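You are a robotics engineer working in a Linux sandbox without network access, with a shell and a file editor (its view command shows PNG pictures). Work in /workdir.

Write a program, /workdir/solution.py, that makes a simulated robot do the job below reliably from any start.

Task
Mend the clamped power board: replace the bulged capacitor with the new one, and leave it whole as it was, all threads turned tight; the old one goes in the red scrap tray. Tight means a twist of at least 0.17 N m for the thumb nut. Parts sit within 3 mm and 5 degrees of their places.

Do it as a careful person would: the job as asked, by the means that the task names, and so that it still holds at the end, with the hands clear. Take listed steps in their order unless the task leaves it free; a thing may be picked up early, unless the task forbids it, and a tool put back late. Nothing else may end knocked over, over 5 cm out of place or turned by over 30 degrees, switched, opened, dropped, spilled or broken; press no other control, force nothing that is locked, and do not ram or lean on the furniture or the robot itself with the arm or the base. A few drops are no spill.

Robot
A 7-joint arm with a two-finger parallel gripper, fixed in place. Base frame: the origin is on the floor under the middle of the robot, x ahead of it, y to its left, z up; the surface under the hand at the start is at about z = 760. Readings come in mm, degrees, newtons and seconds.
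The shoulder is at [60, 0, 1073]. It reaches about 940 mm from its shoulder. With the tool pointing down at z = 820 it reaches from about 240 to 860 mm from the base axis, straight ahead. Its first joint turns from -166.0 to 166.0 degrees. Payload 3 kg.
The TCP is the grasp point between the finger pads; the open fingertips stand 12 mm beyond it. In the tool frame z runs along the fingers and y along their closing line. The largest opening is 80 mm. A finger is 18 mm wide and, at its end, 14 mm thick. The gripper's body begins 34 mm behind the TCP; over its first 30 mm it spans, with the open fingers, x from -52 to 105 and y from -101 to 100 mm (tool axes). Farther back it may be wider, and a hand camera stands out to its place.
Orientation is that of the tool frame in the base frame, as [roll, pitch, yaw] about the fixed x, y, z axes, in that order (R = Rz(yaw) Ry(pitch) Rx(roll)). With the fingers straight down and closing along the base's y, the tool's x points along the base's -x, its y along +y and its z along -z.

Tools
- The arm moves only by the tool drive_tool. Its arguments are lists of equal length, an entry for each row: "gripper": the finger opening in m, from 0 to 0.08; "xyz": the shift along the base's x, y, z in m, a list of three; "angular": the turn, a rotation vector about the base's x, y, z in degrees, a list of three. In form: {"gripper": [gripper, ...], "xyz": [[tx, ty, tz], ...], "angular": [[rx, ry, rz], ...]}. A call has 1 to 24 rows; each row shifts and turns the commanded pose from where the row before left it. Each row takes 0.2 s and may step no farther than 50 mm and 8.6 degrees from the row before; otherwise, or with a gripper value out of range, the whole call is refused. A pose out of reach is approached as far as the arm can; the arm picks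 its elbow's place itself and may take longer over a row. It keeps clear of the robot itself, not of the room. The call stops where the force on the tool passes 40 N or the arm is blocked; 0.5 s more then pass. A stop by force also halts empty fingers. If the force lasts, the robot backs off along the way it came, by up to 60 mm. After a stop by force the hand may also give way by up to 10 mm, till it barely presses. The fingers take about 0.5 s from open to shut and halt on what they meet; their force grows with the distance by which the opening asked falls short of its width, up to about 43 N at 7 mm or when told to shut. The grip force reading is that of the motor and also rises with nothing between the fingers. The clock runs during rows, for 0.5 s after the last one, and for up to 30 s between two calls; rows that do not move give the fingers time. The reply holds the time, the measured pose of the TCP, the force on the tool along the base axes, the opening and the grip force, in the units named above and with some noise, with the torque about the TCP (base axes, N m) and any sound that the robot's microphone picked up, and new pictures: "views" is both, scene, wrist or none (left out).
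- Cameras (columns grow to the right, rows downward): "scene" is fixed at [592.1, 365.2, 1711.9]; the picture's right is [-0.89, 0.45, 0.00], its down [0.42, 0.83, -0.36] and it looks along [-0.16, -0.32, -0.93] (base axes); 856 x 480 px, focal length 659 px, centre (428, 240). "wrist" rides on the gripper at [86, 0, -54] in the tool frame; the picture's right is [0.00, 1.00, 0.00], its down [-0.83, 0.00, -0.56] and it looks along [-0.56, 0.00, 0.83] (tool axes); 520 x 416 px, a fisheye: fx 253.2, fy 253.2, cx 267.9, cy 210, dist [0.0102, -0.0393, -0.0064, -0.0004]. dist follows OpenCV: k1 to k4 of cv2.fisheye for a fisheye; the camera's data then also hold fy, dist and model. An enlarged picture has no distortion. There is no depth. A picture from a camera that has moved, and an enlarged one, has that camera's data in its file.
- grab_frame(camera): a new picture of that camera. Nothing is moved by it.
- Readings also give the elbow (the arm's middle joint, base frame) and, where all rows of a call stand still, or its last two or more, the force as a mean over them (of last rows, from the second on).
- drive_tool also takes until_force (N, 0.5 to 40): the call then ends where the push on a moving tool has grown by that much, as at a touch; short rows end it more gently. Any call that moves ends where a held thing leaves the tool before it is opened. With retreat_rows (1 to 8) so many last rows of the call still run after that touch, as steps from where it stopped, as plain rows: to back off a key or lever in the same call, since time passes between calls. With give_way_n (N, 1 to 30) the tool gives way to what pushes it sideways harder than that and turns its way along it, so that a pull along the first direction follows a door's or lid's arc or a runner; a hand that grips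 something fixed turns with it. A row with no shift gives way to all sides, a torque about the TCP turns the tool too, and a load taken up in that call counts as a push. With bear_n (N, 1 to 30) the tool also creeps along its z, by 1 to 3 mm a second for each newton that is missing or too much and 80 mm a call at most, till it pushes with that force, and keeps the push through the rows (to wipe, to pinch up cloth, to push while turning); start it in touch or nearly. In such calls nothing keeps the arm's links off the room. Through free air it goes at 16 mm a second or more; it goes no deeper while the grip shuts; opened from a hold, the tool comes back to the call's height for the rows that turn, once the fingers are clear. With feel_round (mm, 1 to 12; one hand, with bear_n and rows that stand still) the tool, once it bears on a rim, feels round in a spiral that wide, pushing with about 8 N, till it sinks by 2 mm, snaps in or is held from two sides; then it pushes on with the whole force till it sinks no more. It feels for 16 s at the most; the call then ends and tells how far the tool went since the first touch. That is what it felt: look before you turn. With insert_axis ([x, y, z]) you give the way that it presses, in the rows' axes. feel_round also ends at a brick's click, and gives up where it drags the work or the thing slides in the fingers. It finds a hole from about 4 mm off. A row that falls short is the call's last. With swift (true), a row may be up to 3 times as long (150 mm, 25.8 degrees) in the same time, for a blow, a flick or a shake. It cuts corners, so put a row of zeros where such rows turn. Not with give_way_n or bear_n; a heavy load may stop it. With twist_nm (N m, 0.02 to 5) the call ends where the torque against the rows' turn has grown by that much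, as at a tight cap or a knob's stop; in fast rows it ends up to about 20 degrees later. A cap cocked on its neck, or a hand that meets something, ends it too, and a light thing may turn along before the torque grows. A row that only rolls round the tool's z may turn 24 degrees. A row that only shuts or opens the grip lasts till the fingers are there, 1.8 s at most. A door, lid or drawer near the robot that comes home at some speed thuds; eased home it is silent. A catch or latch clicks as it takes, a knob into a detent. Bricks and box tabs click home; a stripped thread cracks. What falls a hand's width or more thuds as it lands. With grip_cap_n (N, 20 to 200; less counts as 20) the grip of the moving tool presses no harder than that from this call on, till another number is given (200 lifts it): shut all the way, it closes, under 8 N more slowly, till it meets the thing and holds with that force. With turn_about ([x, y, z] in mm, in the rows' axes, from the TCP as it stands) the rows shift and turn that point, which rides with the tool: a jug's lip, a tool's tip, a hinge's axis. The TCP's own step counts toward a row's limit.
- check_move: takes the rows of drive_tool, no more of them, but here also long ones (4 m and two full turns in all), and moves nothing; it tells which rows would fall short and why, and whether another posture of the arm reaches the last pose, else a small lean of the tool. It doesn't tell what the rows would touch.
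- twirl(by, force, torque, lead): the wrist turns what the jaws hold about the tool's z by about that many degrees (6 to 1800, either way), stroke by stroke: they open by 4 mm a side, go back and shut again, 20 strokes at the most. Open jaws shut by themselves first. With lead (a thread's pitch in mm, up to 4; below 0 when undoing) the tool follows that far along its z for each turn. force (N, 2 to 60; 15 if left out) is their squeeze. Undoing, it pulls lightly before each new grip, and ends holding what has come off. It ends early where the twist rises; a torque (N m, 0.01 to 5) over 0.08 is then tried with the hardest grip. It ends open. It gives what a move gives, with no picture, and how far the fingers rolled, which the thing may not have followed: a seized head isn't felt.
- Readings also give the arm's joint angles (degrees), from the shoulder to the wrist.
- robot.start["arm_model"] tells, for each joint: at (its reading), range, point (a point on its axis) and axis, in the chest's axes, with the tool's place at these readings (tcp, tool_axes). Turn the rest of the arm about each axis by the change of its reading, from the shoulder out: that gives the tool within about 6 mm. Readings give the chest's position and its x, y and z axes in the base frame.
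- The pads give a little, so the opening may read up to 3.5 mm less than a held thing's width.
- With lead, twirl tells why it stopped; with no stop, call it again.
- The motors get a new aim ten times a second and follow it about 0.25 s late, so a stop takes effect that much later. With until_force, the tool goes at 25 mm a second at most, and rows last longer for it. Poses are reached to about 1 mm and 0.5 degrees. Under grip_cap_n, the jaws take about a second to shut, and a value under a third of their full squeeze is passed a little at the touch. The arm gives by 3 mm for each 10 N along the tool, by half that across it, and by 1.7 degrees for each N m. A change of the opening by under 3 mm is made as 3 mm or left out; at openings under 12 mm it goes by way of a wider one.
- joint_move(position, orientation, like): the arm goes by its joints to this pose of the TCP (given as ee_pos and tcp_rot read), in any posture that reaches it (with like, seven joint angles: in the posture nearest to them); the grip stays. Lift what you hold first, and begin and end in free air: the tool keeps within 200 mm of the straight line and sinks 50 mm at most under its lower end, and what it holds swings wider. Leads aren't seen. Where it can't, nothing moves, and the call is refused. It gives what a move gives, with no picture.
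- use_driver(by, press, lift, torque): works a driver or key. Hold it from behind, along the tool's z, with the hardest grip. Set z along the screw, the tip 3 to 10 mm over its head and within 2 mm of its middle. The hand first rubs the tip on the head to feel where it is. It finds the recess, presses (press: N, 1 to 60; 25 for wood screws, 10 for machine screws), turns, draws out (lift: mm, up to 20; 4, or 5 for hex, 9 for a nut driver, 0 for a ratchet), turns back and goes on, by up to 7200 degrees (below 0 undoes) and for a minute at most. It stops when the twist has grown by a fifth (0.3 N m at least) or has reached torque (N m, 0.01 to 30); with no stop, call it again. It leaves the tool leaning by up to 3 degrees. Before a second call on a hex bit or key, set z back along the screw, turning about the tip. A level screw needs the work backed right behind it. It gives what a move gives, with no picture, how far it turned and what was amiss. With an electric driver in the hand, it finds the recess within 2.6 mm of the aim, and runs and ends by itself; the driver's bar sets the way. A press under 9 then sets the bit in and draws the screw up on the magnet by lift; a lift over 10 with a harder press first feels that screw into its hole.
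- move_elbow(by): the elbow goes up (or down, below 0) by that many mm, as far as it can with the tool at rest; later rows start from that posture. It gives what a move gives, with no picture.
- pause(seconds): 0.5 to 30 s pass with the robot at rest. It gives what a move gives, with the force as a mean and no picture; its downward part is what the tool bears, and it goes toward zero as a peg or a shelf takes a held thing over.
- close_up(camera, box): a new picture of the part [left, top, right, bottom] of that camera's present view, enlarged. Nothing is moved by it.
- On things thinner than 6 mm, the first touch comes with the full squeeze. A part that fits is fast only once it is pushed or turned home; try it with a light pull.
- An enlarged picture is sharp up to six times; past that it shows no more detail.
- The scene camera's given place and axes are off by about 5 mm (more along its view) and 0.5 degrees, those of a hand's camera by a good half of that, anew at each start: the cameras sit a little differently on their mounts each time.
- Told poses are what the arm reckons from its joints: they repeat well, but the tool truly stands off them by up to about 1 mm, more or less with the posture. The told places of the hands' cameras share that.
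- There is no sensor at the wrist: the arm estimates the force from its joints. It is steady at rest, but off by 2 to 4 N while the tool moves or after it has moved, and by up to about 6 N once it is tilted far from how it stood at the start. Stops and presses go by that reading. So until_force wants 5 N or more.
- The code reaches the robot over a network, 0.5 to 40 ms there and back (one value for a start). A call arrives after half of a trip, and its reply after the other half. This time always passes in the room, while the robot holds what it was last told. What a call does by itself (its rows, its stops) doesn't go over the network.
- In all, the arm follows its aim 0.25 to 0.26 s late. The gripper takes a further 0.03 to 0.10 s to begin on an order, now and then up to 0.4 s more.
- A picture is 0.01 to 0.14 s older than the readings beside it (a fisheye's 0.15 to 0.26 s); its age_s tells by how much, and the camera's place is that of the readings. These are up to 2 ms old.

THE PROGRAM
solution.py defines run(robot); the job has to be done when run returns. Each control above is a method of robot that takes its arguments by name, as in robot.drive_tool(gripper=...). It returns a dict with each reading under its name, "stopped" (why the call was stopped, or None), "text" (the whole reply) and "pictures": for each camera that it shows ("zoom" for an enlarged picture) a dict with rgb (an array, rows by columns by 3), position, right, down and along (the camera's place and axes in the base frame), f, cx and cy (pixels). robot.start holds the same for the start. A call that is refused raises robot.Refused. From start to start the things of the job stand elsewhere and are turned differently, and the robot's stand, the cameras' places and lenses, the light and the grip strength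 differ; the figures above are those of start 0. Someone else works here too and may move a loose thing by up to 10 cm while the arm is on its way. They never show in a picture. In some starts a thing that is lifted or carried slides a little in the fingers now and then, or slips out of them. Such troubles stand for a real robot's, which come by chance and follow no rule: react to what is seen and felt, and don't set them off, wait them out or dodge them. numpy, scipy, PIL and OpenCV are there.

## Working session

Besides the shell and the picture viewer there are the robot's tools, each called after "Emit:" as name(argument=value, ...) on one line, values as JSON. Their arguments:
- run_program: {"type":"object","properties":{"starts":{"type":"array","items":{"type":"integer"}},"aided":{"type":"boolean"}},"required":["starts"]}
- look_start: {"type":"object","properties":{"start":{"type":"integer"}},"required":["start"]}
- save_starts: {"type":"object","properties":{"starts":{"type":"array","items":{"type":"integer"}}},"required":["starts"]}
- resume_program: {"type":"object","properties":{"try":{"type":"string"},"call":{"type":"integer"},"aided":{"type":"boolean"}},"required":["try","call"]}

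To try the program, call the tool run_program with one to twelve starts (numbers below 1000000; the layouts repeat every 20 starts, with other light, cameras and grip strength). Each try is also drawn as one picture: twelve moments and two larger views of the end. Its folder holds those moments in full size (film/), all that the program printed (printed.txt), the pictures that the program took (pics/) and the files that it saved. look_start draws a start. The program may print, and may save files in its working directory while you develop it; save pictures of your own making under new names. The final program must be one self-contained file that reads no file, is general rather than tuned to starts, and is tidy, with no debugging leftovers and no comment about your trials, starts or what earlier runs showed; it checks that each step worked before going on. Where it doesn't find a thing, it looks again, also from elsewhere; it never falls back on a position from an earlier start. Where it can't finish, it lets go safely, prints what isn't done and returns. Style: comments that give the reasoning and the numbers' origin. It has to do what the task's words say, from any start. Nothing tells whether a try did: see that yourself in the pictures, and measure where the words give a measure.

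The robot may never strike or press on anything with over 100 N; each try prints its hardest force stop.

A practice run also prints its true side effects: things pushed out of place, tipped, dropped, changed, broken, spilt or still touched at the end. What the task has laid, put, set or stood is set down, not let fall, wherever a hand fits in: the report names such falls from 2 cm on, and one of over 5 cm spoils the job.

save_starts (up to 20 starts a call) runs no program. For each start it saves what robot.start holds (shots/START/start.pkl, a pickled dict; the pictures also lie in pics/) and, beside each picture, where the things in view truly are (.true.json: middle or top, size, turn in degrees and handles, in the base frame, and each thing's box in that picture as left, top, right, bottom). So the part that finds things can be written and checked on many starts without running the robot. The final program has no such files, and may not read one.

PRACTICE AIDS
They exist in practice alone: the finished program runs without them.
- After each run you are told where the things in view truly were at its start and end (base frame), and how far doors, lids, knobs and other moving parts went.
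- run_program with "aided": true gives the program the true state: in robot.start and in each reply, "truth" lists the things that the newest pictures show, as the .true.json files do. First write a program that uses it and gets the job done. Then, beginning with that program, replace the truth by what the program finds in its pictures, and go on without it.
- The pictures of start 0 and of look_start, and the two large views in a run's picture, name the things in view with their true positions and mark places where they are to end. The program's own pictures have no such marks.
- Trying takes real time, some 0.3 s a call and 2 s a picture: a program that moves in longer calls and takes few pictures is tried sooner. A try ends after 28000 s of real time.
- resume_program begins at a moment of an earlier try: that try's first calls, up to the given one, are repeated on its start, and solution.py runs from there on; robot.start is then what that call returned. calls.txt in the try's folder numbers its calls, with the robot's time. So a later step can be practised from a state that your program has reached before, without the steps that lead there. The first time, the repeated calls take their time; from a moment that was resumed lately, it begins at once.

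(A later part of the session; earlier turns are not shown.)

```bash
cd /workdir; cat src/f_arm.py src/d_find.py
```

```text
# ---------------------------------------------------------------- the arm

class Arm:
    """Moves, grips and looks. Each move starts from the measured pose, so errors don't add up."""

    def __init__(self, robot):
        self.robot, self.reply = robot, robot.start
        model = robot.start["arm_model"]
        self.shoulder = np.add(robot.start["chest position"], model["point"][0])
        self.mid_roll = np.mean(model["range"][-1])
        self.opening = min(80.0, robot.start["width"])
        self.held = None
        self.still = True
        self.lens = View(robot.start["pictures"]["wrist"])
        self.mount = self.pose.inverse() * self.lens.told
        self.mount_error = np.zeros(6)

    @property
    def pose(self):
        return Pose(self.reply["ee_pos"], turned("xyz", self.reply["tcp_rot"]))

    def turn_to(self, goal):
        """The turn about the vertical that leads to goal, and how far the last joint is from the
        middle of its range there. That joint takes up the turn against the arm's swing, and as
        its range is under a full turn, only one way round will do."""
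        now = self.pose
        swing = wrap(bearing(goal.p - self.shoulder) - bearing(now.p - self.shoulder))
        unturned = self.reply["joint angles"][-1] + swing - self.mid_roll
        roll = wrap(unturned - heading_of(goal) + heading_of(now))
        return unturned - roll, abs(roll)

    def strain(self, goal):
        """A cost for coming near the last joint's ends (164 degrees from the middle), or for a
        wrist that is close to the robot's body or far out. The arm is stretched at about 805 mm."""
        roll, radius = self.turn_to(goal)[1], np.hypot(*(goal((0, 0, -WRIST)) - self.shoulder)[:2])
        return (0.005 * roll + 0.25 * max(0, roll - 120)
                + 0.1 * max(0, 330 - radius, radius - 690) + 0.5 * max(0, radius - 805))

    def path(self, start, goal, step):
        """Poses along a straight line, no more than step mm or a quarter as many degrees apart."""
        turn = self.turn_to(goal)[0]
        lean = Rotation.from_matrix(turned("z", -turn) @ goal.R @ start.R.T).as_rotvec(degrees=True)
        n = int(max(np.linalg.norm(goal.p - start.p), 4 * (abs(turn) + np.linalg.norm(lean))) / step) + 1
        return [Pose(start.p + t * (goal.p - start.p),
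                     turned("z", t * turn) @ Rotation.from_rotvec(t * lean, degrees=True).as_matrix() @ start.R)
                for t in np.linspace(0, 1, n + 1)]

    def rows(self, poses):
        pairs = list(zip(poses, poses[1:]))
        return {"gripper": [self.opening / 1000] * len(pairs), "xyz": [((b.p - a.p) / 1000).tolist() for a, b in pairs],
                "angular": [Rotation.from_matrix(b.R @ a.R.T).as_rotvec(degrees=True).tolist() for a, b in pairs]}

    def reaches(self, poses):
        return "every row is in reach" in self.robot.check_move(**self.rows([self.pose, *poses]))["text"]

    def note(self, reply):
        self.reply, part = reply, self.held
        # The pads give, so the opening reads up to 3.5 mm less than the held width.
        if part and (reply["width"] < part.hold.width - 5 or "left the tool" in (reply["stopped"] or "")):
            part.pose, part.lost, part.fell = self.pose * part.in_hand, True, True
            self.held, self.still = None, False
            raise Trouble(f"the {part.name} slipped out of the fingers")

    def drive(self, poses, rest=0, **options):
        """Runs the rows from pose to pose, then rest rows of standing still. True if a touch ended it."""
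        self.still = len(poses) == 1 or rest >= 3
        poses = poses + poses[-1:] * rest
        for first in range(0, len(poses) - 1, 24):
            self.note(self.robot.drive_tool(**self.rows(poses[first:first + 25]), views="none", **options))
            if self.reply["stopped"]:
                self.still = False
                if "until_force" in options:
                    return True
                raise Trouble(f"the arm was stopped ({self.reply['stopped']})")
        return False

    def go(self, goal, step=32.0, rest=0):
        self.drive(self.path(self.pose, goal, step), rest)
        if np.linalg.norm(self.pose.p - goal.p) > 6:
            raise Trouble("a pose was out of reach")

    def settle(self, goal):
        """Goes to goal and trims away what friction in the joints leaves over."""
        for _ in range(3):
            self.go(goal, 20.0, rest=3)
            miss = goal.inverse()(self.pose.p)
            if np.hypot(*miss[:2]) < 0.4 and goal.gap_to(self.pose)[1] < 0.4:
                break

    def shift(self, by, step=10.0, **options):
        """A straight move that leaves the rest of the aim as it is."""
        return self.drive([Pose(p) for p in np.linspace(0 * by, by, int(np.linalg.norm(by) / step) + 2)], **options)

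    def feel_to(self, point, past=0.0, force=6.0, way=-UP):
        """Goes along way until it bears on something, or to past mm beyond point.
        Gives how far short of point it ended."""
        short = (point - self.pose.p) @ way
        for _ in range(3):
            before = self.reply["wrist_force"] @ way
            touched = self.shift(way * (short + past), 4.0 if short > 40 else 2.0, until_force=force)
            short = (point - self.pose.p) @ way
            # The force is an estimate that jumps in motion; a true touch at the wrong place holds.
            if not touched or short < 1.5 or before - self.reply["wrist_force"] @ way > 0.6 * force:
                break
        return short

    def grip(self, opening, **options):
        self.opening = opening
        self.drive([Pose()], rest=2, **options)

    def keep_elbow_up(self):
        """Turns of the hand make the elbow drift aside, which brings the forearm down toward tall things."""
        for _ in range(2):
            aside = unit(np.cross(UP, self.pose((0, 0, -WRIST)) - self.shoulder))
            if abs((self.reply["elbow"] - self.shoulder) @ aside) > 60:
                self.still = False
                self.note(self.robot.move_elbow(by=300))

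    def unwind(self, goal):
        """Goes to goal by the joints, into the usual posture with the elbow on top.
        If there is no such way, it goes straight there. Both ends have to be in free air."""
        toward = bearing(goal.p - self.shoulder)
        usual = [toward, -10, 0, 135, 0, 55, self.mid_roll + wrap(toward - heading_of(goal) + 180 - self.mid_roll)]
        angles = Rotation.from_matrix(goal.R).as_euler("xyz", degrees=True).tolist()
        self.still = False
        for radius in (480, 410, 380, None):
            try:
                return self.note(self.robot.joint_move(position=goal.p.tolist(), orientation=angles, like=usual))
            except self.robot.Refused:
                side = bearing(self.pose.p - self.shoulder) % 360
                if radius is None or not 105 < side < 200:
                    return self.go(goal)
                # The camera's mast stands at the left rear. An arm that lies round it has to swing back first.
                place = polar(radius, side + 30, self.pose.p[2]) + (*self.shoulder[:2], 0)
                self.drive(self.path(self.pose, hand_at(place, heading_of(self.pose) + 30), 32.0))

    def twirl(self, **options):
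        """Gives why it stopped and how far the fingers rolled."""
        self.still = False
        self.note(self.robot.twirl(**options))
        return self.reply["stopped"] or "", abs(self.reply.get("fingers rolled", 0.0))

    def steady(self):
        # A picture is a quarter second old, and the arm needs about a second to come to rest.
        if not self.still:
            self.drive([Pose()], rest=2)

    def look(self):
        self.steady()
        return View(self.robot.grab_frame(camera="wrist")["pictures"]["wrist"], self.mount_error)

    def look_at(self, point, radius):
        """A close-up of a ball of this radius round point."""
        self.steady()
        self.lens.camera = (self.pose * self.mount).nudged(self.mount_error)
        size = np.array(self.lens.rgb.shape[1::-1])
        # Past sixfold there is no more detail.
        half = np.clip(radius * self.lens.focal[0] / np.linalg.norm(point - self.lens.camera.p), size[0] / 12, 200)
        middle = np.clip(self.lens.project(point), half, size - half)
        box = [int(v) for v in (*(middle - half), *(middle + half))]
        return View(self.robot.close_up(camera="wrist", box=box)["pictures"]["zoom"], self.mount_error)


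# ---------------------------------------------------------------- rough finding

class Plan:
    """What a view shows of a level square round centre, as seen from straight above."""

    def __init__(self, view, centre, half, cell, z):
        steps = np.arange(-half, half + cell, cell)
        x, y = np.meshgrid(centre[0] + steps, centre[1] + steps)
        self.cell, self.points = cell, np.stack([x, y, np.full_like(x, z)], axis=-1)
        pixels = view.project(self.points)
        self.rgb = view.sample(pixels)
        # The fisheye's corners are black.
        self.seen = view.shows(pixels) & (self.rgb.max(axis=2) > 8)

    def mean_at(self, image, offsets):
        """For each cell, the mean of image at these offsets (mm) from it."""
        cells = np.round(offsets[:, :2] / self.cell).astype(int)
        pad, n = np.abs(cells).max(), len(image)
        padded = np.pad(image, pad, mode="edge")
        return sum(padded[pad + j:pad + j + n, pad + i:pad + i + n] for i, j in cells) / len(cells)


def blueness(rgb):
    return (rgb[..., 2] - rgb[..., 0]) / (rgb[..., 2] + rgb[..., 0] + 20)


def lightness(rgb):
    return np.log(rgb.mean(axis=-1) + 10)


def find_board(view, centre, half, cell, yaws):
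    """The board's frame and a score up to 1. The board is known by the blue clamp frame round
    its golden face, and by the bright bar that ends in two dark nuts."""
    low = Plan(view, centre, half + 140, cell, TABLE + PCB_TOP)
    high = Plan(view, centre, half + 140, cell, TABLE + BAR_TOP + 4)
    blue = np.where(low.seen, np.clip(blueness(low.rgb), -0.2, 0.1), -0.05) / 0.3
    light = lightness(high.rgb)
    across, along = np.linspace(-100, 100, 6), np.linspace(-25, 95, 5)
    frame = np.vstack([grid(across, (-45, 115)), grid((-121, 121), along)])
    face = np.vstack([grid(across, (-32, 45)), grid((-108, 108), along)])
    table = np.vstack([grid(across, (-66, 136)), grid((-144, 144), along)])
    best = (-np.inf, None)
    for yaw in yaws:
        turn = upright((0, 0, 0), yaw)
        rim = low.mean_at(blue, turn(frame)) - 0.5 * (low.mean_at(blue, turn(face)) + low.mean_at(blue, turn(table)))
        bar = high.mean_at(light, turn(grid(np.linspace(-70, 70, 8), (0,))))
        beside = high.mean_at(light, turn(grid(np.linspace(-70, 70, 4), (-18, 18))))
        nuts = np.maximum(*(high.mean_at(light, turn(grid((x - 6, x + 6), (-6, 6)))) for x in (STUD_X, -STUD_X)))
        # A board shows all three at once; other things show one or two at the most.
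        signs = [np.tanh(np.maximum(s, 0)) for s in (2 * rim, 2.5 * (bar - beside), bar - nuts)]
        score = np.cbrt(signs[0] * signs[1] * signs[2]) * high.seen
        at = np.unravel_index(np.argmax(score), score.shape)
        if score[at] > best[0]:
            best = (score[at], upright([*low.points[at][:2], TABLE], yaw))
    return best


def patches(plan, mask):
    """The pose on the table and the sides of the box round each patch in mask."""
    mask = cv2.morphologyEx((mask & plan.seen).astype(np.uint8), cv2.MORPH_OPEN, np.ones((3, 3)))
    for patch in cv2.findContours(mask, cv2.RETR_EXTERNAL, cv2.CHAIN_APPROX_SIMPLE)[0]:
        (i, j), sides, angle = cv2.minAreaRect(patch)
        yield upright([*plan.points[0, 0, :2] + np.array([i, j]) * plan.cell, TABLE], angle), np.array(sides) * plan.cell


def find_reddish(view, centre, height, size):
    """The pose of the red or pink box of this size that is nearest to centre, with x along its shorter
    side. In both colours green is low against red and blue together, be the light warm or cool."""
    plan = Plan(view, centre, 400, 2, TABLE + height)
    red, green, blue = np.moveaxis(np.log(plan.rgb + 10), 2, 0)
    # Seen at a slant, its walls make it look wider by up to a third.
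    found = [pose * upright((0, 0, 0), 90 * (sides[0] > sides[1]))
             for pose, sides in patches(plan, (red + blue - 2 * green > 0.18) & (red > green))
             if np.abs(np.sort(sides) / size - 1.08).max() < 0.3]
    return min(found, key=lambda pose: np.linalg.norm((pose.p - centre)[:2]), default=None)


def warmth(rgb):
    return np.log((rgb[..., 0] + 10) / (rgb[..., 2] + 10))


def find_wood(view, board):
    """A plan of the table, and where it shows bare wood. The wood right in front of the board sets
    the measure: grey things and the floor are cooler than that by 0.4 and more, and paper is
    so bright that it has no colour left."""
    plan = Plan(view, board.p, 400, 4, TABLE)
    wood = np.median(warmth(view.colours(board(grid(np.linspace(-150, 150, 30), (-65, -80, -95))))[0]))
    rgb = cv2.blur(plan.rgb, (3, 3))
    return plan, plan.seen & (warmth(rgb) > wood - 0.24) & (rgb.min(axis=2) < 205)


def find_changes(before, after, board, footprint, yaws):
    """The poses at which two views from the same place differ over this footprint, each with its clearness."""
    # A part's middle is some 10 mm over what it lies on: the table, or the board.
    for height, on_board in ((10.0, False), (PCB_TOP + 10.0, True)):
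        old, new = (Plan(view, board.p, 450, 2, TABLE + height) for view in (before, after))
        seen = cv2.erode((old.seen & new.seen).astype(np.uint8), np.ones((15, 15))) > 0
        ratio = np.log((new.rgb + 20) / (old.rgb + 20))
        # The median takes out a change of exposure. Grain alone gives up to 0.06.
        ratio = np.abs(ratio - np.median(ratio[seen], axis=0)).max(axis=2)
        changed = np.tanh(np.maximum(ratio - 0.06, 0) / 0.2) * seen
        local = board.inverse()(new.points)
        x0, x1, y0, y1, _ = FIXTURES[0]
        inside = np.maximum(np.abs(local[..., 0] - (x0 + x1) / 2) - (x1 - x0) / 2,
                            np.abs(local[..., 1] - (y0 + y1) / 2) - (y1 - y0) / 2)
        allowed = inside < 15 if on_board else inside > -15
        for _ in range(6):
            scores = np.array([new.mean_at(changed, upright((0, 0, 0), yaw)(footprint)) for yaw in yaws]) * allowed
            k, *at = np.unravel_index(np.argmax(scores), scores.shape)
            if scores.max() < 0.22:
                break
            pose = upright(new.points[tuple(at)], yaws[k])
            yield scores.max(), pose
            # What this pose explains is wiped out, so that the next one is a different thing.
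            changed[Solid(pose, footprint.min(axis=0), footprint.max(axis=0)).gaps(new.points) < 12] = 0
```

```bash
cd /workdir; cat src/e_bench.py; cat dev/harness.py dev/x_drop.py
```

```text
# ---------------------------------------------------------------- parts, and room for the hand

class Trouble(Exception):
    """A step didn't work out."""


class Solid:
    """A box, or a cylinder along z, given by two corners in a frame."""

    def __init__(self, frame, low, high, cylinder=False):
        self.into = (frame * Pose(np.add(low, high) / 2)).inverse()
        self.half, self.cylinder = np.subtract(high, low) / 2, cylinder

    def gaps(self, points):
        """Each point's distance from it; below 0 inside."""
        local = np.abs(self.into(points))
        if self.cylinder:
            local[..., 0], local[..., 1] = np.hypot(local[..., 0], local[..., 1]), 0.0
        out = local - self.half
        return np.linalg.norm(np.maximum(out, 0), axis=-1) + np.minimum(out.max(axis=-1), 0)


def post(frame, x, radius, top):
    return Solid(frame, (x - radius, -radius, 0), (x + radius, radius, top), cylinder=True)


# The hand in the tool frame. The task gives its outer bounds; the rest is measured in pictures.
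# The points lie so close together that a stud can't pass between them.
HAND = np.vstack([grid(np.linspace(-20, 20, 6), np.linspace(-101, 101, 25), (-34,)),                 # body
                  *(grid((-x, x), np.linspace(-101, 101, 25), (z,))
                    for z, x in zip(range(-42, -111, -8), (24, 28, *[31] * 7))),
                  grid((-53, -46, -39), np.linspace(-16, 16, 5), range(-47, -84, -9)),               # a box behind it
                  grid(np.linspace(30, 98, 11), np.linspace(-15, 15, 5), (-50,)),                    # camera
                  grid((108.5,), np.linspace(-15, 15, 5), (-58, -67)),
                  *(ring(min(100, -6 - 0.6 * z), (z,), 40) for z in range(-110, -241, -13))])        # wrist


def hand_points(width, play=0.0):
    """Points on the hand, and on the way that its fingers go as they shut to width from play mm wider."""
    side = (width + play) / 2
    fingers = [grid((-9, -3, 3, 9), np.outer((-1, 1), side + np.array(out)).ravel(), zs)
               for out, zs in (((-play / 2, 0, 7, 14), (TIP, 3, -6)), ((20,), (-15,)), ((27,), (-24,)))]
    return np.vstack([*fingers, HAND])


# A way to take a part: the tool in the part's frame, the width between the pads, and what it is
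# good for: "fitting" (straight from above), "raising" (a lying capacitor) or just "moving".
Hold = namedtuple("Hold", "tool width cost use")


class Part:
    """A loose part. In the fitting hold the fingertips reach depth past its middle. Other holds
    may be slid along it. pose is where it was last seen or left, home where it belongs."""

    def __init__(self, name, shape, size, depth, slides, pins=0.0):
        self.name, self.shape, self.depth, self.slides = name, shape, depth, slides
        length, self.width, self.height = size
        self.round, self.two_faced = length == self.width, not pins
        self.low = np.array([-length / 2, -self.width / 2, -self.height - pins])
        self.high = np.array([length / 2, self.width / 2, 0.0])
        self.middle = (self.low + self.high) / 2
        if self.round:
            self.points = np.vstack([ring(length / 2, (0, -self.height)), ring(6, self.low[2:], 4)])
        else:
            self.points = grid(np.linspace(-length, length, 30) / 2, (self.low[1], self.high[1]), (0, -self.height))
        # A right fit gets more of the outline than this. The bar's sides match wherever it is slid to.
        self.least_share = 0.47 if self.round else 0.62
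        self.pose = self.home = self.spot = self.hold = self.in_hand = None
        self.mounted, self.lost, self.missed, self.fell = True, False, False, False

    def solid(self, pose):
        return Solid(pose, self.low, self.high, self.round)

    def laid(self, R, place):
        """Its pose with the attitude R, its middle over place and its lowest point at place's height."""
        return Pose([*(place - R @ self.middle)[:2], place[2] - (self.points @ R[2]).min()], R)

    def on_top(self, pose):
        """The pose, raised if it would reach into the table."""
        return pose.shifted(UP * max(0.0, TABLE - pose(self.points)[:, 2].min()))

    def overturned(self, pose):
        """The same body with its ends swapped."""
        return pose * Pose((0, 0, -self.height), OVER)

    def slack(self, pose, shift, height, tilt, turn):
        """A fit's slack as it lies on something, whichever of its axes is the steepest.
        The bar lies on one of its faces, so its roll is left as it is."""
        steep = np.arange(3) == np.argmax(np.abs(pose.R[2]))
        return np.r_[np.where(steep, height, shift), np.where(steep, turn, tilt) * (self.round, 1, 1)]

    def fit(self, views, pose, *slack, **options):
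        return Fit(views, self.shape, pose, self.slack(pose, *slack), **options)

    def shaken(self, views, fit):
        """A fit can catch on the wrong one of two near edges. It is begun again from a little
        way off to each side, for as long as that makes it better."""
        steps = np.diag((4, 4, 4, 10, 10, 0)) if self.round else np.vstack(
            [np.diag((5, 4, 4, 0, 3, 0)), np.outer(range(15, 91, 15), np.eye(6)[0])])
        steps = steps[steps.any(axis=1)]
        for _ in range(4):
            other = best_of(self.fit(views, fit.pose.nudged(step), 3, 4, 6, 6) for step in (*steps, *-steps))
            if other.share < fit.share + 0.01:
                break
            fit = other
        return fit

    def named_anew(self, pose):
        """Of all the frames that describe the same body, the one that the holds are made for:
        top face up, y level if it lies on its side, and else x as near to its old way as can be."""
        if self.two_faced and pose.tilt > 90:
            pose = self.overturned(pose)
        z = pose.R[:, 2]
        if not self.round:
            return pose * upright((0, 0, 0), 180 * (pose.R[:, 0] @ self.pose.R[:, 0] < 0))
        y = unit(np.cross(UP, z) if 45 < pose.tilt < 135 else np.cross(z, self.home.R[:, 0]))
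        return Pose(pose.p, np.column_stack([np.cross(y, z), y, z]))

    def attitudes(self, yaw):
        """Ways in which it may have come to rest: on a face, on its side, or propped up."""
        if not self.round:
            return [turned("xyz", (roll, pitch, yaw + turn))
                    for roll, pitch, turn in product((0, 90), (0, 8, -8, 16, -16), (0, 4, -4))]
        lying = [(90, turn) for turn in range(0, 180 if self.two_faced else 360, 15)]
        propped = [(25, turn) for turn in range(0, 360, 60)]
        return [turned("yz", angles) for angles in [(0, yaw)] + [(180, yaw)] * (not self.two_faced) + lying + propped]

    def holds(self, pose):
        """The holds at this pose in which the hand comes from above and the fingers close about level."""
        # A capacitor's body has 14 flats; the pads go on two of them.
        spins = np.arange(0, 360, 180 if not self.round else 15 if self.two_faced else 360 / 14)
        sides = [(turned("z", spin), self.width, 2 * abs(np.sin(np.radians(spin)))) for spin in spins]
        sides += [(turned("x", roll), -self.low[2], 0 if self.two_faced else 12) for roll in (90, -90)]
        # At the bar the hand stands a little toward the camera, which then sees the nearer hole.
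        asides = (0, 6, -6) if self.round else (5,)
        for (R, width, cost), pitch in product(sides, range(-180, 180, 15)):
            R = R @ turned("y", pitch) @ OVER
            across, down = pose.R[2] @ R[:, 1], -pose.R[2] @ R[:, 2]
            if abs(across) > 0.45 or down < 0.8:
                continue
            slides = [slide for slide in self.slides if abs(slide @ R[:, 1]) < 1]
            for slide, depth, aside in product(slides, (7.0, 4.5, 1.5, -1.5), asides):
                tool, use = Pose(self.middle + slide, R) * Pose((aside, 0, depth - TIP)), "moving"
                touch = self.touch(pose, tool) if self.round and width == self.width else 8 + depth
                if width == self.width and aside == asides[0]:
                    if (pitch, depth) == (0, self.depth) and not any(slide):
                        use = "fitting"
                    elif (pitch, depth, slide[2]) == (-60, 4.5, 10):
                        use = "raising"
                if touch >= 5:
                    off_middle = 0.1 * np.linalg.norm(slide) + abs(aside - asides[0])
                    yield Hold(tool, width, cost + 30 * (1 - down) + off_middle + max(0, 12 - touch) - 0.3 * depth, use)

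    def touch(self, pose, tool):
        """The length of the line along which a pad, 18 mm wide, touches a cylinder. A lying one would
        squirt out of fingertips that barely pass its middle, and none may reach up to the gripper's body."""
        x, _, z = tool.inverse()(np.outer(np.arange(0.5 - self.height, 0), UP)).T
        return np.sum((np.abs(x) < 9) & (z < TIP - 4 * (45 < pose.tilt < 135))) * (z.min() > -24)


class Bench:
    """What is known of the things on the table."""

    def __init__(self):
        # Taken at these depths, a nut or the bar leaves the fingertips 2.5 mm over the table,
        # and a capacitor in its socket leaves the gripper's body 7 mm over the studs.
        cap, ends = (CAP_WIDTH, CAP_WIDTH, CAP_HEIGHT), grid((0,), (0,), (0, 10, -8, 16, 21, -15))
        self.nuts = [Part("thumb nut", nut_shape, (NUT_WIDTH, NUT_WIDTH, NUT_HEIGHT), 4.5, grid((0,), (0,), (0, 7, -7)))
                     for _ in range(2)]
        self.bar = Part("bar", bar_shape, (BAR_LENGTH, BAR_WIDTH, BAR_HEIGHT), 1.5, grid(np.arange(-40, 41, 10), (0,)))
        self.old = Part("bulged capacitor", cap_shape, cap, 1.5, ends, PIN_LENGTH)
        self.new = Part("new capacitor", cap_shape, cap, 1.5, ends, PIN_LENGTH)
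        self.new.mounted = False
        self.parts = [*self.nuts, self.bar, self.old, self.new]
        self.board = self.holder = self.tray = self.plan = self.wood = None
        self.fixed = []

    def solids(self, but=None):
        """All that stands on the table, but for one part."""
        if self.board is None:
            return []
        solids = [Solid(self.board, (x0, y0, 0), (x1, y1, top)) for x0, x1, y0, y1, top in FIXTURES]
        solids += [post(self.board, x, 5.0, STUD_TOP) for x in (-STUD_X, STUD_X)] + self.fixed
        solids += [part.solid(part.pose) for part in self.parts if part is not but and part.pose and not part.lost]
        # The holder and the tray, whose walls are 3 mm thick, are placed to about 3 mm.
        if self.holder:
            x, y = np.divide(HOLDER_SIDES, 2) + 3
            solids += [Solid(self.holder, (-x, -y, 0), (x, y, HOLDER_TOP))]
        if self.tray:
            x, y = np.divide(TRAY_SIDES, 2) + 3
            walls = [(-x, -y, x, 9 - y), (-x, y - 9, x, y), (-x, -y, 9 - x, y), (x - 9, -y, x, y)]
            solids += [Solid(self.tray, (x0, y0, 0), (x1, y1, TRAY_RIM)) for x0, y0, x1, y1 in walls]
            solids += [Solid(self.tray, (-x, -y, 0), (x, y, TRAY_FLOOR))]
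        return solids

    @staticmethod
    def gaps(points, solids):
        return np.min([points[..., 2] - TABLE] + [solid.gaps(points) for solid in solids], axis=0)

    def room(self, tool, width, play, solids):
        """The room round the open hand, counted up to 10 mm; -inf if it would touch on its way in.
        The fingertips are meant to come close to what a part lies on, so they only have to clear."""
        points = hand_points(width, play)
        gaps = self.gaps(tool(points), solids)
        if gaps.min() < 1.5 or self.gaps(tool(points - (0, 0, 25)), solids).min() < 1.5:
            return -np.inf
        return min(10.0, gaps[points[:, 2] < TIP].min())

    def over_board(self, part):
        x0, x1, y0, y1, _ = FIXTURES[0]
        return Solid(self.board, (x0, y0, 0), (x1, y1, 200)).gaps(part.pose(part.points)).min() < 10

    def in_tray(self, part):
        local = self.tray.inverse()(part.pose(part.points))
        return np.all(2 * np.abs(local[:, :2]) < np.add(TRAY_SIDES, 4)) and local[:, 2].min() < TRAY_FLOOR + 6

    def free_space(self, part):
        """A function that tells, for points on the table, how far the bare wood reaches round them."""
        plan = self.plan
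        others = self.solids(part) + [other.solid(other.spot) for other in self.parts if other.spot and other is not part]
        free = cv2.distanceTransform(np.pad(self.wood, 1).astype(np.uint8), cv2.DIST_L2, 5)[1:-1, 1:-1] * plan.cell
        free = np.minimum(free, np.min([solid.gaps(plan.points + UP * 4) for solid in others], axis=0))

        def at(points):
            cells = np.round((points - plan.points[0, 0])[..., :2] / plan.cell).astype(int).clip(0, len(free) - 1)
            return free[cells[..., 1], cells[..., 0]]
        return at


# ======== DEV HARNESS ========
import pickle as _pk, traceback as _tb, sys as _sys, os as _os, time as _time, glob as _glob
np.set_printoptions(suppress=True, precision=2, linewidth=220)
_log = open('log.txt', 'w'); _st = dict(n=0, job=None, truth={}, hook=None, calls=0, now={})
def L(*a): print(*a, file=_log, flush=True)
_skip = ('_who','call','drive','__init__','run','_run0','<lambda>','<module>','<listcomp>','fitinit','<genexpr>','work_on','_work','_best','best_of','_measure','picture_of','_wrap')
def _who():
    names = [f.name for f in _tb.extract_stack()[::-1] if f.filename == _who.__code__.co_filename and f.name not in _skip]
    return '<'.join(names)[:46]
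def _rel(P):
    j = _st['job']
    return j.bench.board.inverse() * P if j and j.bench.board else P
def _ps(P, flip=False):
    P = _rel(P); R = P.R @ (OVER if flip else np.eye(3))
    if not flip and P.tilt > 40: return '(%.1f %.1f %.1f|tilt %.0f z->%.1f x->%.1f)' % (*P.p, P.tilt, bearing(R[:, 2]), bearing(R[:, 0]))
    h = heading_of(Pose(R=R @ OVER)); r = Rotation.from_matrix(turned('z', -h) @ R).as_rotvec(degrees=True)
    return '(%.1f %.1f %.1f|%.1f r%.1f p%.1f)' % (*P.p, h, r[0], r[1])
def _tr(t):
    c = t.get('centre') or t.get('top'); P = _rel(upright(c, t.get('yaw', 0)))
    return '%s(%.0f %.0f %.0f|%.0f t%s)' % (t['name'][:14], *P.p, P.yaw, t.get('tilt'))
def _elbow(m, r):
    T = Pose(); pts = []
    for a, p, ax, q in zip(m['at'], m['point'], m['axis'], r['joint angles']):
        p = np.array(p); pts.append(T(p)); R = Rotation.from_rotvec(np.array(ax) * (q - a), degrees=True).as_matrix(); T = T * Pose(p - R @ p, R)
    c = np.array(r['chest position']); pts = [p + c for p in pts]
    sh, w, e = pts[1], pts[5], np.array(r['elbow']); j = _st['job']; gap = 0
    if j and j.bench.board:
        x0, x1, y0, y1, top = FIXTURES[-1]; gap = Solid(j.bench.board, (x0, y0, 0), (x1, y1, top)).gaps(np.linspace(e, w, 20)).min()
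    return 'E%+.0f g%.0f' % ((e - sh) @ unit(np.cross(UP, w - sh)), gap)
class _Spy:
    def __init__(s, r): s.r = r; s.start = r.start; s.Refused = r.Refused
    def __getattr__(s, name):
        f = getattr(s.r, name)
        def call(**k):
            if _st['hook'] and name == 'drive_tool':
                r = _st['hook'](s, k)
                if r is not None: return r
            _st['n'] += 1; n = _st['n']
            try: r = f(**k)
            except s.Refused as e: L(n, '!!! REFUSED', name, _who(), e); raise
            if name in ('grab_frame', 'close_up'):
                pic = list(r['pictures'].values())[0]; pic['n'] = n; a = _st['job'].arm; b = _st['job'].bench.board
                ok, enc = cv2.imencode('.png', pic['rgb'][:, :, ::-1])
                _pk.dump(dict(pic={**pic, 'rgb': enc}, p=a.pose.p, R=a.pose.R, err=a.mount_error, who=_who(), board=(b.p, b.R) if b else None, truth=r.get('truth')), open('v%04d.pkl' % n, 'wb'))
                L(n, name, _who())
            elif name == 'check_move':
                if 'every row' not in r['text']: L(n, 'CHECK', _who(), r['text'][:230].replace('\n', ' '))
            elif 'ee_pos' in r:
                ex = {x: r[x] for x in r if x in ('heard', 'fingers rolled')}
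                L(n, 't%.0f' % r['time'], _who(), _ps(Pose(r['ee_pos'], turned('xyz', r['tcp_rot'])), True), 'F', r['wrist_force'], 'w', r['width'], r['gripper_force'], 'q7', r['joint angles'][-1] if name != 'twirl' else r['joint angles'], _elbow(s.start['arm_model'], r), ex or '', (r['stopped'] or '')[:110])
            for t in r.get('truth', []):
                if any(w in t['name'] for w in ('nut', 'bar', 'capac', 'tray')):
                    key = (t['name'], tuple(t.get('centre', ())), t.get('yaw'), t.get('tilt'))
                    if key not in _st['truth']: _st['truth'][key] = 1; L('      TRUTH', _tr(t))
            return r
        return call
def _show(s, tag=''):
    if not s.outlines: L('      FIT none'); return s
    h = _st['job'].arm.pose * Pose(R=OVER); q = h.inverse() * s.pose
    L('      FIT', tag, s.shape.__name__, [o.view.data.get('n') for o in s.outlines], _ps(s.pose), 'd', s.pose.p - s.guess.p, 'hand', q.p, '%.2f' % s.share, {str(k): round(float(v), 2) for k, v in sorted(s.shares.items())})
    for o in s.outlines:
        im = np.ascontiguousarray(o.view.data['rgb'][:, :, ::-1])
        for p in Outline(o.view, s.shape, s.pose).pixels: cv2.circle(im, (int((p[0] - .5) * 16), int((p[1] - .5) * 16)), 14, (0, 255, 0), -1, cv2.LINE_AA, 4)
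        cv2.imwrite('f%04d.jpg' % o.view.data.get('n', 0), im)
    return s
_fit0 = Fit.__init__
def fitinit(s, views, shape, guess, *a, **k):
    s.shape, s.guess = shape, guess; _fit0(s, views, shape, guess, *a, **k)
Fit.__init__ = fitinit
_best0 = best_of
def _best(fits):
    f = _best0(fits)
    return f if _tb.extract_stack()[-2].name == 'shaken' else _show(f)
best_of = _best
_m0 = Worker.measure
def _measure(s, *a, **k): return _show(_m0(s, *a, **k))
Worker.measure = _measure
def _note(cls, name, text):
    f = getattr(cls, name)
    def _wrap(s, *a, **k):
        t = _time.process_time(); r = f(s, *a, **k); L('    >>', name, text(s, r, *a), 'cpu %.1f' % (_time.process_time() - t)); return r
    setattr(cls, name, _wrap)
_note(Worker, 'find', lambda s, r, p: p.name + ' ' + _ps(p.pose) + ' mid ' + str(_rel(p.pose)(p.middle)))
_note(Worker, 'recognise', lambda s, r, p, at: '%s at %s -> %s' % (p.name, _ps(at), r and _ps(r)))
_note(Worker, 'take', lambda s, r, p: '%s %s w%s tool %s %s' % (p.name, p.hold.use, p.hold.width, p.hold.tool.p, Rotation.from_matrix(p.hold.tool.R @ OVER).as_rotvec(degrees=True)))
_note(Worker, 'check_hold', lambda s, r, p: 'off nominal %.1f mm %.1f deg' % p.in_hand.gap_to(p.hold.tool.inverse()))
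_note(Worker, 'tip_over', lambda s, r, p: r)
_note(Worker, 'park', lambda s, r, p: p.name + _ps(p.pose))
_rep0 = Worker.__init__
def _repinit(s, r): _st['job'] = s; _rep0(s, r)
Worker.__init__ = _repinit
_tr0 = Trouble.__init__
def _trinit(s, *a): L('!!! TROUBLE', *a); Exception.__init__(s, *a)
Trouble.__init__ = _trinit
def _save(j, name):
    _pk.dump(dict(bench=j.bench, overviews=[(p, v.data, v.told.inverse() * v.camera) for p, v in j.overviews], err=j.arm.mount_error, opening=j.arm.opening, n=_st['n']), open(name, 'wb'))
_fw0 = find_wood
def find_wood(view, board):
    plan, wood = _fw0(view, board); im = plan.rgb[::-1, :, ::-1].copy(); im2 = im.copy(); im2[~wood[::-1]] = (255, 0, 255)
    cv2.imwrite('wood.png', np.hstack([im, im2]).astype(np.uint8)); return plan, wood
_w0 = Repair.work_on
def _work(s, part, *a):
    L('==== STEP', part.name, a[1].__name__, 'after call', _st['n'])
    return _w0(s, part, *a)
Repair.work_on = _work
_run0 = run
def run(robot):
    try: _run0(_Spy(robot))
    finally:
        j = _st['job']; b = j.bench; L('mount', j.arm.mount_error, 'board', b.board and (b.board.p, b.board.yaw), 'spot', b.bar.spot and _ps(b.bar.spot), 'cpu', _time.process_time())

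# ---- practice only: lets go of the held part in mid-carry to exercise the recovery
import zlib as _zl
_dr = dict(rng=None, part=None, left=None, seen=set(), n=0)
_P = {'thumb nut': 0.3, 'bar': 0.3, 'bulged capacitor': 0.3, 'new capacitor': 0.5}
_MAX = 3
def _hook(spy, k):
    j = _st['job']; part = j.arm.held
    if _dr['rng'] is None: _dr['rng'] = np.random.default_rng(_zl.crc32(spy.start['pictures']['scene']['rgb'].tobytes()))
    rng = _dr['rng']
    if part is not _dr['part']:
        _dr['part'], _dr['left'] = part, None
        key = (id(part), _st.get('step'))
        if part and key not in _dr['seen']:
            _dr['seen'].add(key)
            u, d = rng.random(), rng.uniform(15, 260)
            if u < _P[part.name] and _dr['n'] < _MAX: _dr['left'] = d
    if part is None or _dr['left'] is None: return None
    cum = np.cumsum(np.linalg.norm(k['xyz'], axis=1) * 1000)
    if cum[-1] < _dr['left']: _dr['left'] -= cum[-1]; return None
    i = int(np.searchsorted(cum, _dr['left'])); _dr['left'] = None; _dr['n'] += 1
    n = min(i + 1, 20, len(cum)); g = (part.hold.width + 4) / 1000; z = [[0.0, 0.0, 0.0]]
    spy.r.drive_tool(gripper=[0.0] * (n - 1) + [g] * 3, xyz=k['xyz'][:n] + z * 2, angular=k['angular'][:n] + z * 2, views='none')
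    r = spy.r.drive_tool(gripper=[0.0] * 3, xyz=z * 3, angular=z * 3, views='none'); _st['n'] += 2
    L('INJECT drop', part.name, _ps(Pose(r['ee_pos'], turned('xyz', r['tcp_rot'])), True), 'w', r['width'])
    return r
_st['hook'] = _hook
_w1 = Repair.work_on
def _work(s, part, *a):
    _st['step'] = _st.get('step', 0) + 1
    return _w1(s, part, *a)
Repair.work_on = _work
```

```bash
cd /workdir; ls runs | tail -12; cat dev/v.py | head -40; grep -n "TROUBLE\|INJECT\|CHECK\|REFUSED" runs/051_start47/log.txt | cut -c1-200 | head -20
```

```text
050_start20
050_start41
050_start42
050_start97
051_start20
051_start42
051_start43
051_start44
051_start45
051_start46
051_start47
051_start48
import pickle, json, glob, os, sys
for f in sorted(glob.glob('/workdir/src/[a-e]_*.py')): exec(compile(open(f).read(),f,'exec'))
np.set_printoptions(suppress=True,precision=2,linewidth=170)
def LV(n,err=np.zeros(6)):
    d=pickle.load(open(n+'.pkl','rb')); v=View(d['pic'],err); v.tool=Pose(d['p'],d['R']); return v
def draw(view,shape,pose,scale=1,im=None,col=(0,255,0)):
    if im is None: im=cv2.resize(np.ascontiguousarray(view.data['rgb'][:,:,::-1]),None,fx=scale,fy=scale,interpolation=cv2.INTER_CUBIC)
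    o=Outline(view,shape,pose)
    for p in o.pixels: cv2.circle(im,(int((p[0]*scale-0.5)*16),int((p[1]*scale-0.5)*16)),16,col,-1,cv2.LINE_AA,4)
    return im
def sheet(ims,cols,w,out='/workdir/dev/t.png'):
    ims=[cv2.resize(i,(w,int(i.shape[0]*w/i.shape[1])),interpolation=cv2.INTER_AREA) for i in ims]
    h=max(i.shape[0] for i in ims); ims=[cv2.copyMakeBorder(i,0,h-i.shape[0],0,0,0) for i in ims]
    while len(ims)%cols: ims.append(np.zeros_like(ims[0]))
    cv2.imwrite(out,np.vstack([np.hstack(ims[j:j+cols]) for j in range(0,len(ims),cols)]))
def LR(run,n):
    f=glob.glob('/workdir/runs/%s*/v%04d.pkl'%(run,n))[0] if isinstance(run,str) and not run.endswith('.pkl') else run
    d=pickle.load(open(f,'rb')); pic=dict(d['pic']); pic['rgb']=cv2.imdecode(pic['rgb'],1)[:,:,::-1].copy()
    v=View(pic,d['err']); v.tool=Pose(d['p'],d['R']); v.who=d['who']; v.board=d['board'] and Pose(*d['board']); return v
87:INJECT drop thumb nut (186.2 -0.5 119.0|81.7 r0.6 p0.1) w 0.0
88:!!! TROUBLE the thumb nut slipped out of the fingers
173:INJECT drop bar (74.2 -47.0 114.6|0.0 r0.1 p-0.0) w 0.0
174:!!! TROUBLE the bar slipped out of the fingers
223:!!! TROUBLE the bar isn't where it was a moment ago
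358:345 CHECK reaches<way_to<travel<view_from<face<recognise would fall short: row 5, 6, 7, 8, 9, 10 (row 5: the arm is stretched; short by 23.0 mm and 8.0 degrees; no clear posture reaches the last p
359:346 CHECK reaches<way_to<travel<view_from<face<recognise would fall short: row 5, 6, 7, 8, 9, 10 (row 5: the arm is stretched; short by 23.0 mm and 8.0 degrees; no clear posture reaches the last p
360:347 CHECK reaches<way_to<travel<view_from<face<recognise would fall short: row 7, 8, 9, 10, 11, 12, 13 (row 7: the arm is stretched; short by 40.0 mm and 20.0 degrees; no clear posture reaches the
361:348 CHECK reaches<way_to<travel<view_from<face<recognise would fall short: row 7, 8, 9, 10, 11, 12, 13 (row 7: the arm is stretched; short by 40.0 mm and 20.0 degrees; no clear posture reaches the
362:349 CHECK reaches<way_to<travel<view_from<face<recognise would fall short: row 6, 7, 8, 9, 10, 11, 12 (row 6: the arm is stretched; short by 37.0 mm and 15.0 degrees; no clear posture reaches the 
363:350 CHECK reaches<way_to<travel<view_from<face<recognise would fall short: row 4, 5, 6, 7, 8, 9 (row 4: the arm is stretched; short by 16.0 mm and 4.0 degrees; no clear posture reaches the last po
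364:351 CHECK reaches<way_to<travel<view_from<face<recognise would fall short: row 6, 7, 8, 9, 10, 11, 12 (row 6: the arm is stretched; short by 37.0 mm and 15.0 degrees; no clear posture reaches the 
365:352 CHECK reaches<way_to<travel<view_from<face<recognise would fall short: row 4, 5, 6, 7, 8, 9 (row 4: the arm is stretched; short by 16.0 mm and 4.0 degrees; no clear posture reaches the last po
366:353 CHECK reaches<way_to<travel<view_from<face<recognise would fall short: row 4, 5, 6, 7, 8 (row 4: the arm is stretched; short by 25.0 mm and 5.0 degrees; no clear posture reaches the last pose 
367:354 CHECK reaches<way_to<travel<view_from<face<recognise would fall short: row 4, 5, 6, 7, 8, 9 (row 4: the arm is stretched; short by 17.0 mm and 5.0 degrees; no clear posture reaches the last po
368:355 CHECK reaches<way_to<travel<view_from<face<recognise would fall short: row 4, 5, 6, 7, 8 (row 4: the arm is stretched; short by 57.0 mm and 12.0 degrees; no clear posture reaches the last pose
369:356 CHECK reaches<way_to<travel<view_from<face<recognise would fall short: row 4, 5, 6, 7, 8 (row 4: the arm is stretched; short by 25.0 mm and 5.0 degrees; no clear posture reaches the last pose 
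370:357 CHECK reaches<way_to<travel<view_from<face<recognise would fall short: row 4, 5, 6, 7, 8, 9 (row 4: the arm is stretched; short by 17.0 mm and 5.0 degrees; no clear posture reaches the last po
371:358 CHECK reaches<way_to<travel<view_from<face<recognise would fall short: row 4, 5, 6, 7, 8 (row 4: the arm is stretched; short by 57.0 mm and 12.0 degrees; no clear posture reaches the last pose
372:359 CHECK reaches<way_to<travel<view_from<face<recognise would fall short: row 5, 6, 7, 8, 9, 10 (row 5: the arm is stretched; short by 37.0 mm and 13.0 degrees; no clear posture reaches the last 
```

```bash
cd /workdir; cat dev/lg.sh; grep -n "TROUBLE\|INJECT\|REFUSED" runs/051_start47/log.txt | cut -c1-200 | head -20; n=$(grep -n "a pose was out of reach" runs/051_start47/log.txt | head -1 | cut -d: -f1); sed -n "$((n-14)),$((n+14))p" runs/051_start47/log.txt | grep -v "CHECK\|FIT" | cut -c1-230
```

```text
#!/bin/bash
# lg.sh rundir pattern count [nth]
f=$(ls -d /workdir/runs/$1* | head -1)/log.txt
n=$(grep -n -- "$2" $f | sed -n "${4:-1}p" | cut -d: -f1)
sed -n "$n,+$3p" $f | grep -v ' close_up \| grab_frame \| steady<' | grep -v "${X:-zzzz}" | sed 's/stopped in row/row/; s/the force on the tool changed by as much as was asked.*/touch/; s/<travel//; s/go<settle/settle/; s/shift<feel_to/feel/' | cut -c1-${W:-210}
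87:INJECT drop thumb nut (186.2 -0.5 119.0|81.7 r0.6 p0.1) w 0.0
88:!!! TROUBLE the thumb nut slipped out of the fingers
173:INJECT drop bar (74.2 -47.0 114.6|0.0 r0.1 p-0.0) w 0.0
174:!!! TROUBLE the bar slipped out of the fingers
223:!!! TROUBLE the bar isn't where it was a moment ago
387:!!! TROUBLE the hand can't get there
429:!!! TROUBLE the hand can't get there
577:INJECT drop new capacitor (30.9 4.0 130.8|1.0 r0.1 p-0.1) w 0.0
578:!!! TROUBLE the new capacitor slipped out of the fingers
628:!!! TROUBLE a pose was out of reach
631:584 !!! REFUSED joint_move unwind<stand_clear it found no way there; nothing moved
634:!!! TROUBLE a pose was out of reach
649:!!! TROUBLE the hand can't get there
652:600 !!! REFUSED joint_move unwind<stand_clear it found no way there; nothing moved
655:!!! TROUBLE a pose was out of reach
669:!!! TROUBLE the hand can't get there
672:616 !!! REFUSED joint_move unwind<stand_clear it found no way there; nothing moved
675:!!! TROUBLE a pose was out of reach
689:!!! TROUBLE the hand can't get there
692:632 !!! REFUSED joint_move unwind<stand_clear it found no way there; nothing moved
574 t1475 go<settle<take<fetch<plug_in (52.3 -107.1 43.0|-79.0 r0.2 p29.5) F [-0.9, 0.6, -0.6] w 33.9 0.1 q7 -158.2 E-77 g309  
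575 t1476 go<settle<take<fetch<plug_in (52.9 -106.1 42.7|-79.0 r0.2 p29.5) F [-1.4, 0.8, -1.0] w 33.9 0.0 q7 -158.0 E-78 g308  
576 t1480 shift<feel_to<take<fetch<plug_in (50.0 -93.1 19.2|-79.0 r0.2 p29.5) F [-1.4, 0.0, -0.8] w 33.9 0.1 q7 -164.1 E-72 g291  
577 t1481 grip<lift<take<fetch<plug_in (49.9 -93.2 19.2|-79.0 r0.2 p29.5) F [-1.3, 0.2, -0.8] w 23.7 44.7 q7 -164.1 E-72 g291  
      TRUTH new capacitor(47 -80 13|11 t90)
578 t1484 shift<lift<take<fetch<plug_in (50.3 -93.1 41.8|-79.0 r0.2 p29.5) F [-0.9, 0.7, -2.1] w 23.7 44.4 q7 -160.4 E-85 g293  
      TRUTH new capacitor(47 -80 35|11 t90)
    >> take new capacitor raising w25.0 tool [-6.5   0.   -6.75] [  0. -60.   0.] cpu 1.9
580 t1485 shift<travel<park<fetch<plug_in (49.9 -93.3 119.6|-78.9 r0.0 p29.4) F [-0.5, 0.2, -1.1] w 23.7 45.1 q7 -150.1 E-185 g314  
      TRUTH new capacitor(47 -80 113|11 t90)
581 t1488 go<travel<park<fetch<plug_in (92.1 -76.4 121.2|-105.3 r-0.1 p12.1) F [-1.3, 0.3, -0.8] w 23.7 45.3 q7 -177.3 E-45 g221  
      TRUTH new capacitor(95 -65 111|-13 t73)
582 t1488 go<travel<park<fetch<plug_in (98.7 -74.6 119.7|-110.4 r-3.0 p12.5) F [-1.0, 0.9, -0.5] w 23.7 45.1 q7 -175.1 E-52 g227  
      TRUTH new capacitor(102 -64 109|-18 t73)
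!!! TROUBLE a pose was out of reach
583 t1489 shift<stand_clear (97.6 -76.4 129.8|-110.4 r-2.9 p13.0) F [0.3, 0.8, -0.7] w 23.7 45.2 q7 -174.9 E-51 g233  
      TRUTH new capacitor(101 -65 119|-18 t73)
584 !!! REFUSED joint_move unwind<stand_clear it found no way there; nothing moved
585 t1490 go<unwind<stand_clear (95.3 -76.2 133.0|-109.9 r-2.7 p13.4) F [0.4, 0.6, -0.5] w 23.7 45.4 q7 -175.2 E-52 g235  
      TRUTH new capacitor(99 -65 123|-17 t74)
!!! TROUBLE a pose was out of reach
      TRUTH new capacitor(99 -65 122|-17 t74)
```

```bash
cd /workdir; sed -n "628,660p" runs/051_start47/log.txt | grep -v "FIT\|TRUTH" | cut -c1-330; tail -2 runs/051_start47/log.txt | cut -c1-200; sed -n '575,590p' runs/051_start47/calls.txt | cut -c1-200; ls runs/051_start47 | grep -v "^[vf][0-9]"
```

```text
!!! TROUBLE a pose was out of reach
583 t1489 shift<stand_clear (97.6 -76.4 129.8|-110.4 r-2.9 p13.0) F [0.3, 0.8, -0.7] w 23.7 45.2 q7 -174.9 E-51 g233  
584 !!! REFUSED joint_move unwind<stand_clear it found no way there; nothing moved
585 t1490 go<unwind<stand_clear (95.3 -76.2 133.0|-109.9 r-2.7 p13.4) F [0.4, 0.6, -0.5] w 23.7 45.4 q7 -175.2 E-52 g235  
!!! TROUBLE a pose was out of reach
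586 CHECK reaches<way_to<travel<park would fall short: row 2, 3, 4, 5, 6, 7, 8, 9, 10, 11, 12, 13 (row 2: joint 5, 6 at its end (1 is at the shoulder); short by 14.0 mm and 17.0 degrees; another posture of the arm reaches the last pose)
587 CHECK reaches<way_to<travel<park would fall short: row 2, 3, 4, 5, 6, 7, 8, 9, 10, 11, 12 (row 2: joint 5, 6 at its end (1 is at the shoulder); short by 17.0 mm and 17.0 degrees; another posture of the arm reaches the last pose)
588 CHECK reaches<way_to<travel<park would fall short: row 2, 3, 4, 5, 6, 7, 8, 9, 10, 11, 12 (row 2: joint 5, 6 at its end (1 is at the shoulder); short by 20.0 mm and 16.0 degrees; another posture of the arm reaches the last pose)
589 CHECK reaches<way_to<travel<park would fall short: row 2, 3, 4, 5, 6, 7, 8, 9, 10, 11, 12 (row 2: joint 5, 6 at its end (1 is at the shoulder); short by 12.0 mm and 17.0 degrees; another posture of the arm reaches the last pose)
590 CHECK reaches<way_to<travel<park would fall short: row 2, 3, 4, 5, 6, 7, 8, 9, 10, 11 (row 2: joint 5, 6 at its end (1 is at the shoulder); short by 24.0 mm and 16.0 degrees; another posture of the arm reaches the last pose)
591 CHECK reaches<way_to<travel<park would fall short: row 2, 3, 4, 5, 6, 7, 8, 9, 10 (row 2: joint 5, 6 at its end (1 is at the shoulder); short by 28.0 mm and 16.0 degrees; another posture of the arm reaches the last pose)
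592 CHECK reaches<way_to<travel<park would fall short: row 2, 3, 4, 5, 6, 7, 8, 9, 10 (row 2: joint 5, 6 at its end (1 is at the shoulder); short by 33.0 mm and 16.0 degrees; another posture of the arm reaches the last pose)
593 CHECK reaches<way_to<travel<park would fall short: row 2, 3, 4, 5, 6, 7, 8, 9 (row 2: joint 5, 6 at its end (1 is at the shoulder); short by 36.0 mm and 16.0 degrees; no clear posture reaches the last pose from here; it does with the tool turned by [13.0, -8.0, -
594 CHECK reaches<way_to<travel<park would fall short: row 2, 3, 4, 5, 6, 7, 8, 9 (row 2: joint 5, 6 at its end (1 is at the shoulder); short by 41.0 mm and 16.0 degrees; no clear posture reaches the last pose from here; it does with the tool turned by [5.0, -23.0, -
595 CHECK reaches<way_to<travel<park would fall short: row 2, 3, 4, 5, 6, 7, 8 (row 2: joint 5, 6 at its end (1 is at the shoulder); short by 48.0 mm and 19.0 degrees; no clear posture reaches the last pose from here; it does with the tool turned by [7.0, -22.0, 18.0
596 CHECK reaches<way_to<travel<park would fall short: row 2, 3, 4, 5, 6, 7, 8 (row 2: joint 5, 6 at its end (1 is at the shoulder); short by 48.0 mm and 18.0 degrees; no clear posture reaches the last pose from here)
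597 CHECK reaches<way_to<travel<park would fall short: row 2, 3, 4, 5, 6, 7 (row 2: joint 5, 6 at its end (1 is at the shoulder); short by 56.0 mm and 20.0 degrees; no clear posture reaches the last pose from here)
598 CHECK reaches<way_to<travel<park would fall short: row 2, 3, 4, 5, 6, 7 (row 2: joint 5, 6 at its end (1 is at the shoulder); short by 60.0 mm and 22.0 degrees; no clear posture reaches the last pose from here)
!!! TROUBLE the hand can't get there
599 t1494 shift<stand_clear (94.7 -77.1 137.7|-109.9 r-2.5 p13.9) F [0.3, 0.5, 0.0] w 23.7 45.3 q7 -175.1 E-51 g240  
600 !!! REFUSED joint_move unwind<stand_clear it found no way there; nothing moved
601 t1494 go<unwind<stand_clear (92.6 -76.8 140.6|-109.9 r-2.5 p13.9) F [0.5, -0.2, -0.5] w 23.7 44.2 q7 -174.8 E-51 g240  
!!! TROUBLE a pose was out of reach
602 CHECK reaches<way_to<travel<park would fall short: row 2, 3, 4, 5, 6, 7, 8, 9, 10, 11, 12, 13 (row 2: joint 5, 6 at its end (1 is at the shoulder); short by 14.0 mm and 17.0 degrees; another posture of the arm reaches the last pose)
603 CHECK reaches<way_to<travel<park would fall short: row 2, 3, 4, 5, 6, 7, 8, 9, 10, 11, 12 (row 2: joint 5, 6 at its end (1 is at the shoulder); short by 17.0 mm and 17.0 degrees; another posture of the arm reaches the last pose)
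604 CHECK reaches<way_to<travel<park would fall short: row 2, 3, 4, 5, 6, 7, 8, 9, 10, 11, 12 (row 2: joint 5, 6 at its end (1 is at the shoulder); short by 21.0 mm and 16.0 degrees; another posture of the arm reaches the last pose)
605 CHECK reaches<way_to<travel<park would fall short: row 2, 3, 4, 5, 6, 7, 8, 9, 10, 11, 12, 13 (row 2: joint 5, 6 at its end (1 is at the shoulder); short by 12.0 mm and 17.0 degrees; another posture of the arm reaches the last pose)
606 CHECK reaches<way_to<travel<park would fall short: row 2, 3, 4, 5, 6, 7, 8, 9, 10, 11 (row 2: joint 5, 6 at its end (1 is at the shoulder); short by 24.0 mm and 16.0 degrees; another posture of the arm reaches the last pose)
686 t1545 shift<let_go (-21.2 -115.3 264.6|-135.1 r0.1 p29.9) F [-1.7, -0.1, 0.3] w 33.6 0.1 q7 4.3 E+213 g438  
mount [ 1.04 -0.26  8.16  0.22 -0.05  0.1 ] board (array([515.68, 276.75, 760.35]), np.float64(-44.92936037984752)) spot (160.0 -95.0 8.0|0.0 r0.0 p0.0) cpu 572.723831748
575 1476.5 s drive_tool
576 1479.8 s drive_tool
577 1481.3 s drive_tool
578 1483.5 s drive_tool
579 1484.1 s check_move
580 1485.4 s drive_tool
581 1487.5 s drive_tool
582 1488.4 s drive_tool
583 1489.1 s drive_tool
584 1489.8 s drive_tool
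585 1490.4 s check_move
586 1490.8 s check_move
587 1491.1 s check_move
588 1491.5 s check_move
589 1491.8 s check_move
590 1492.0 s check_move
calls.txt
film
film.png
log.txt
pics
printed.txt
solution.py
wood.png
```

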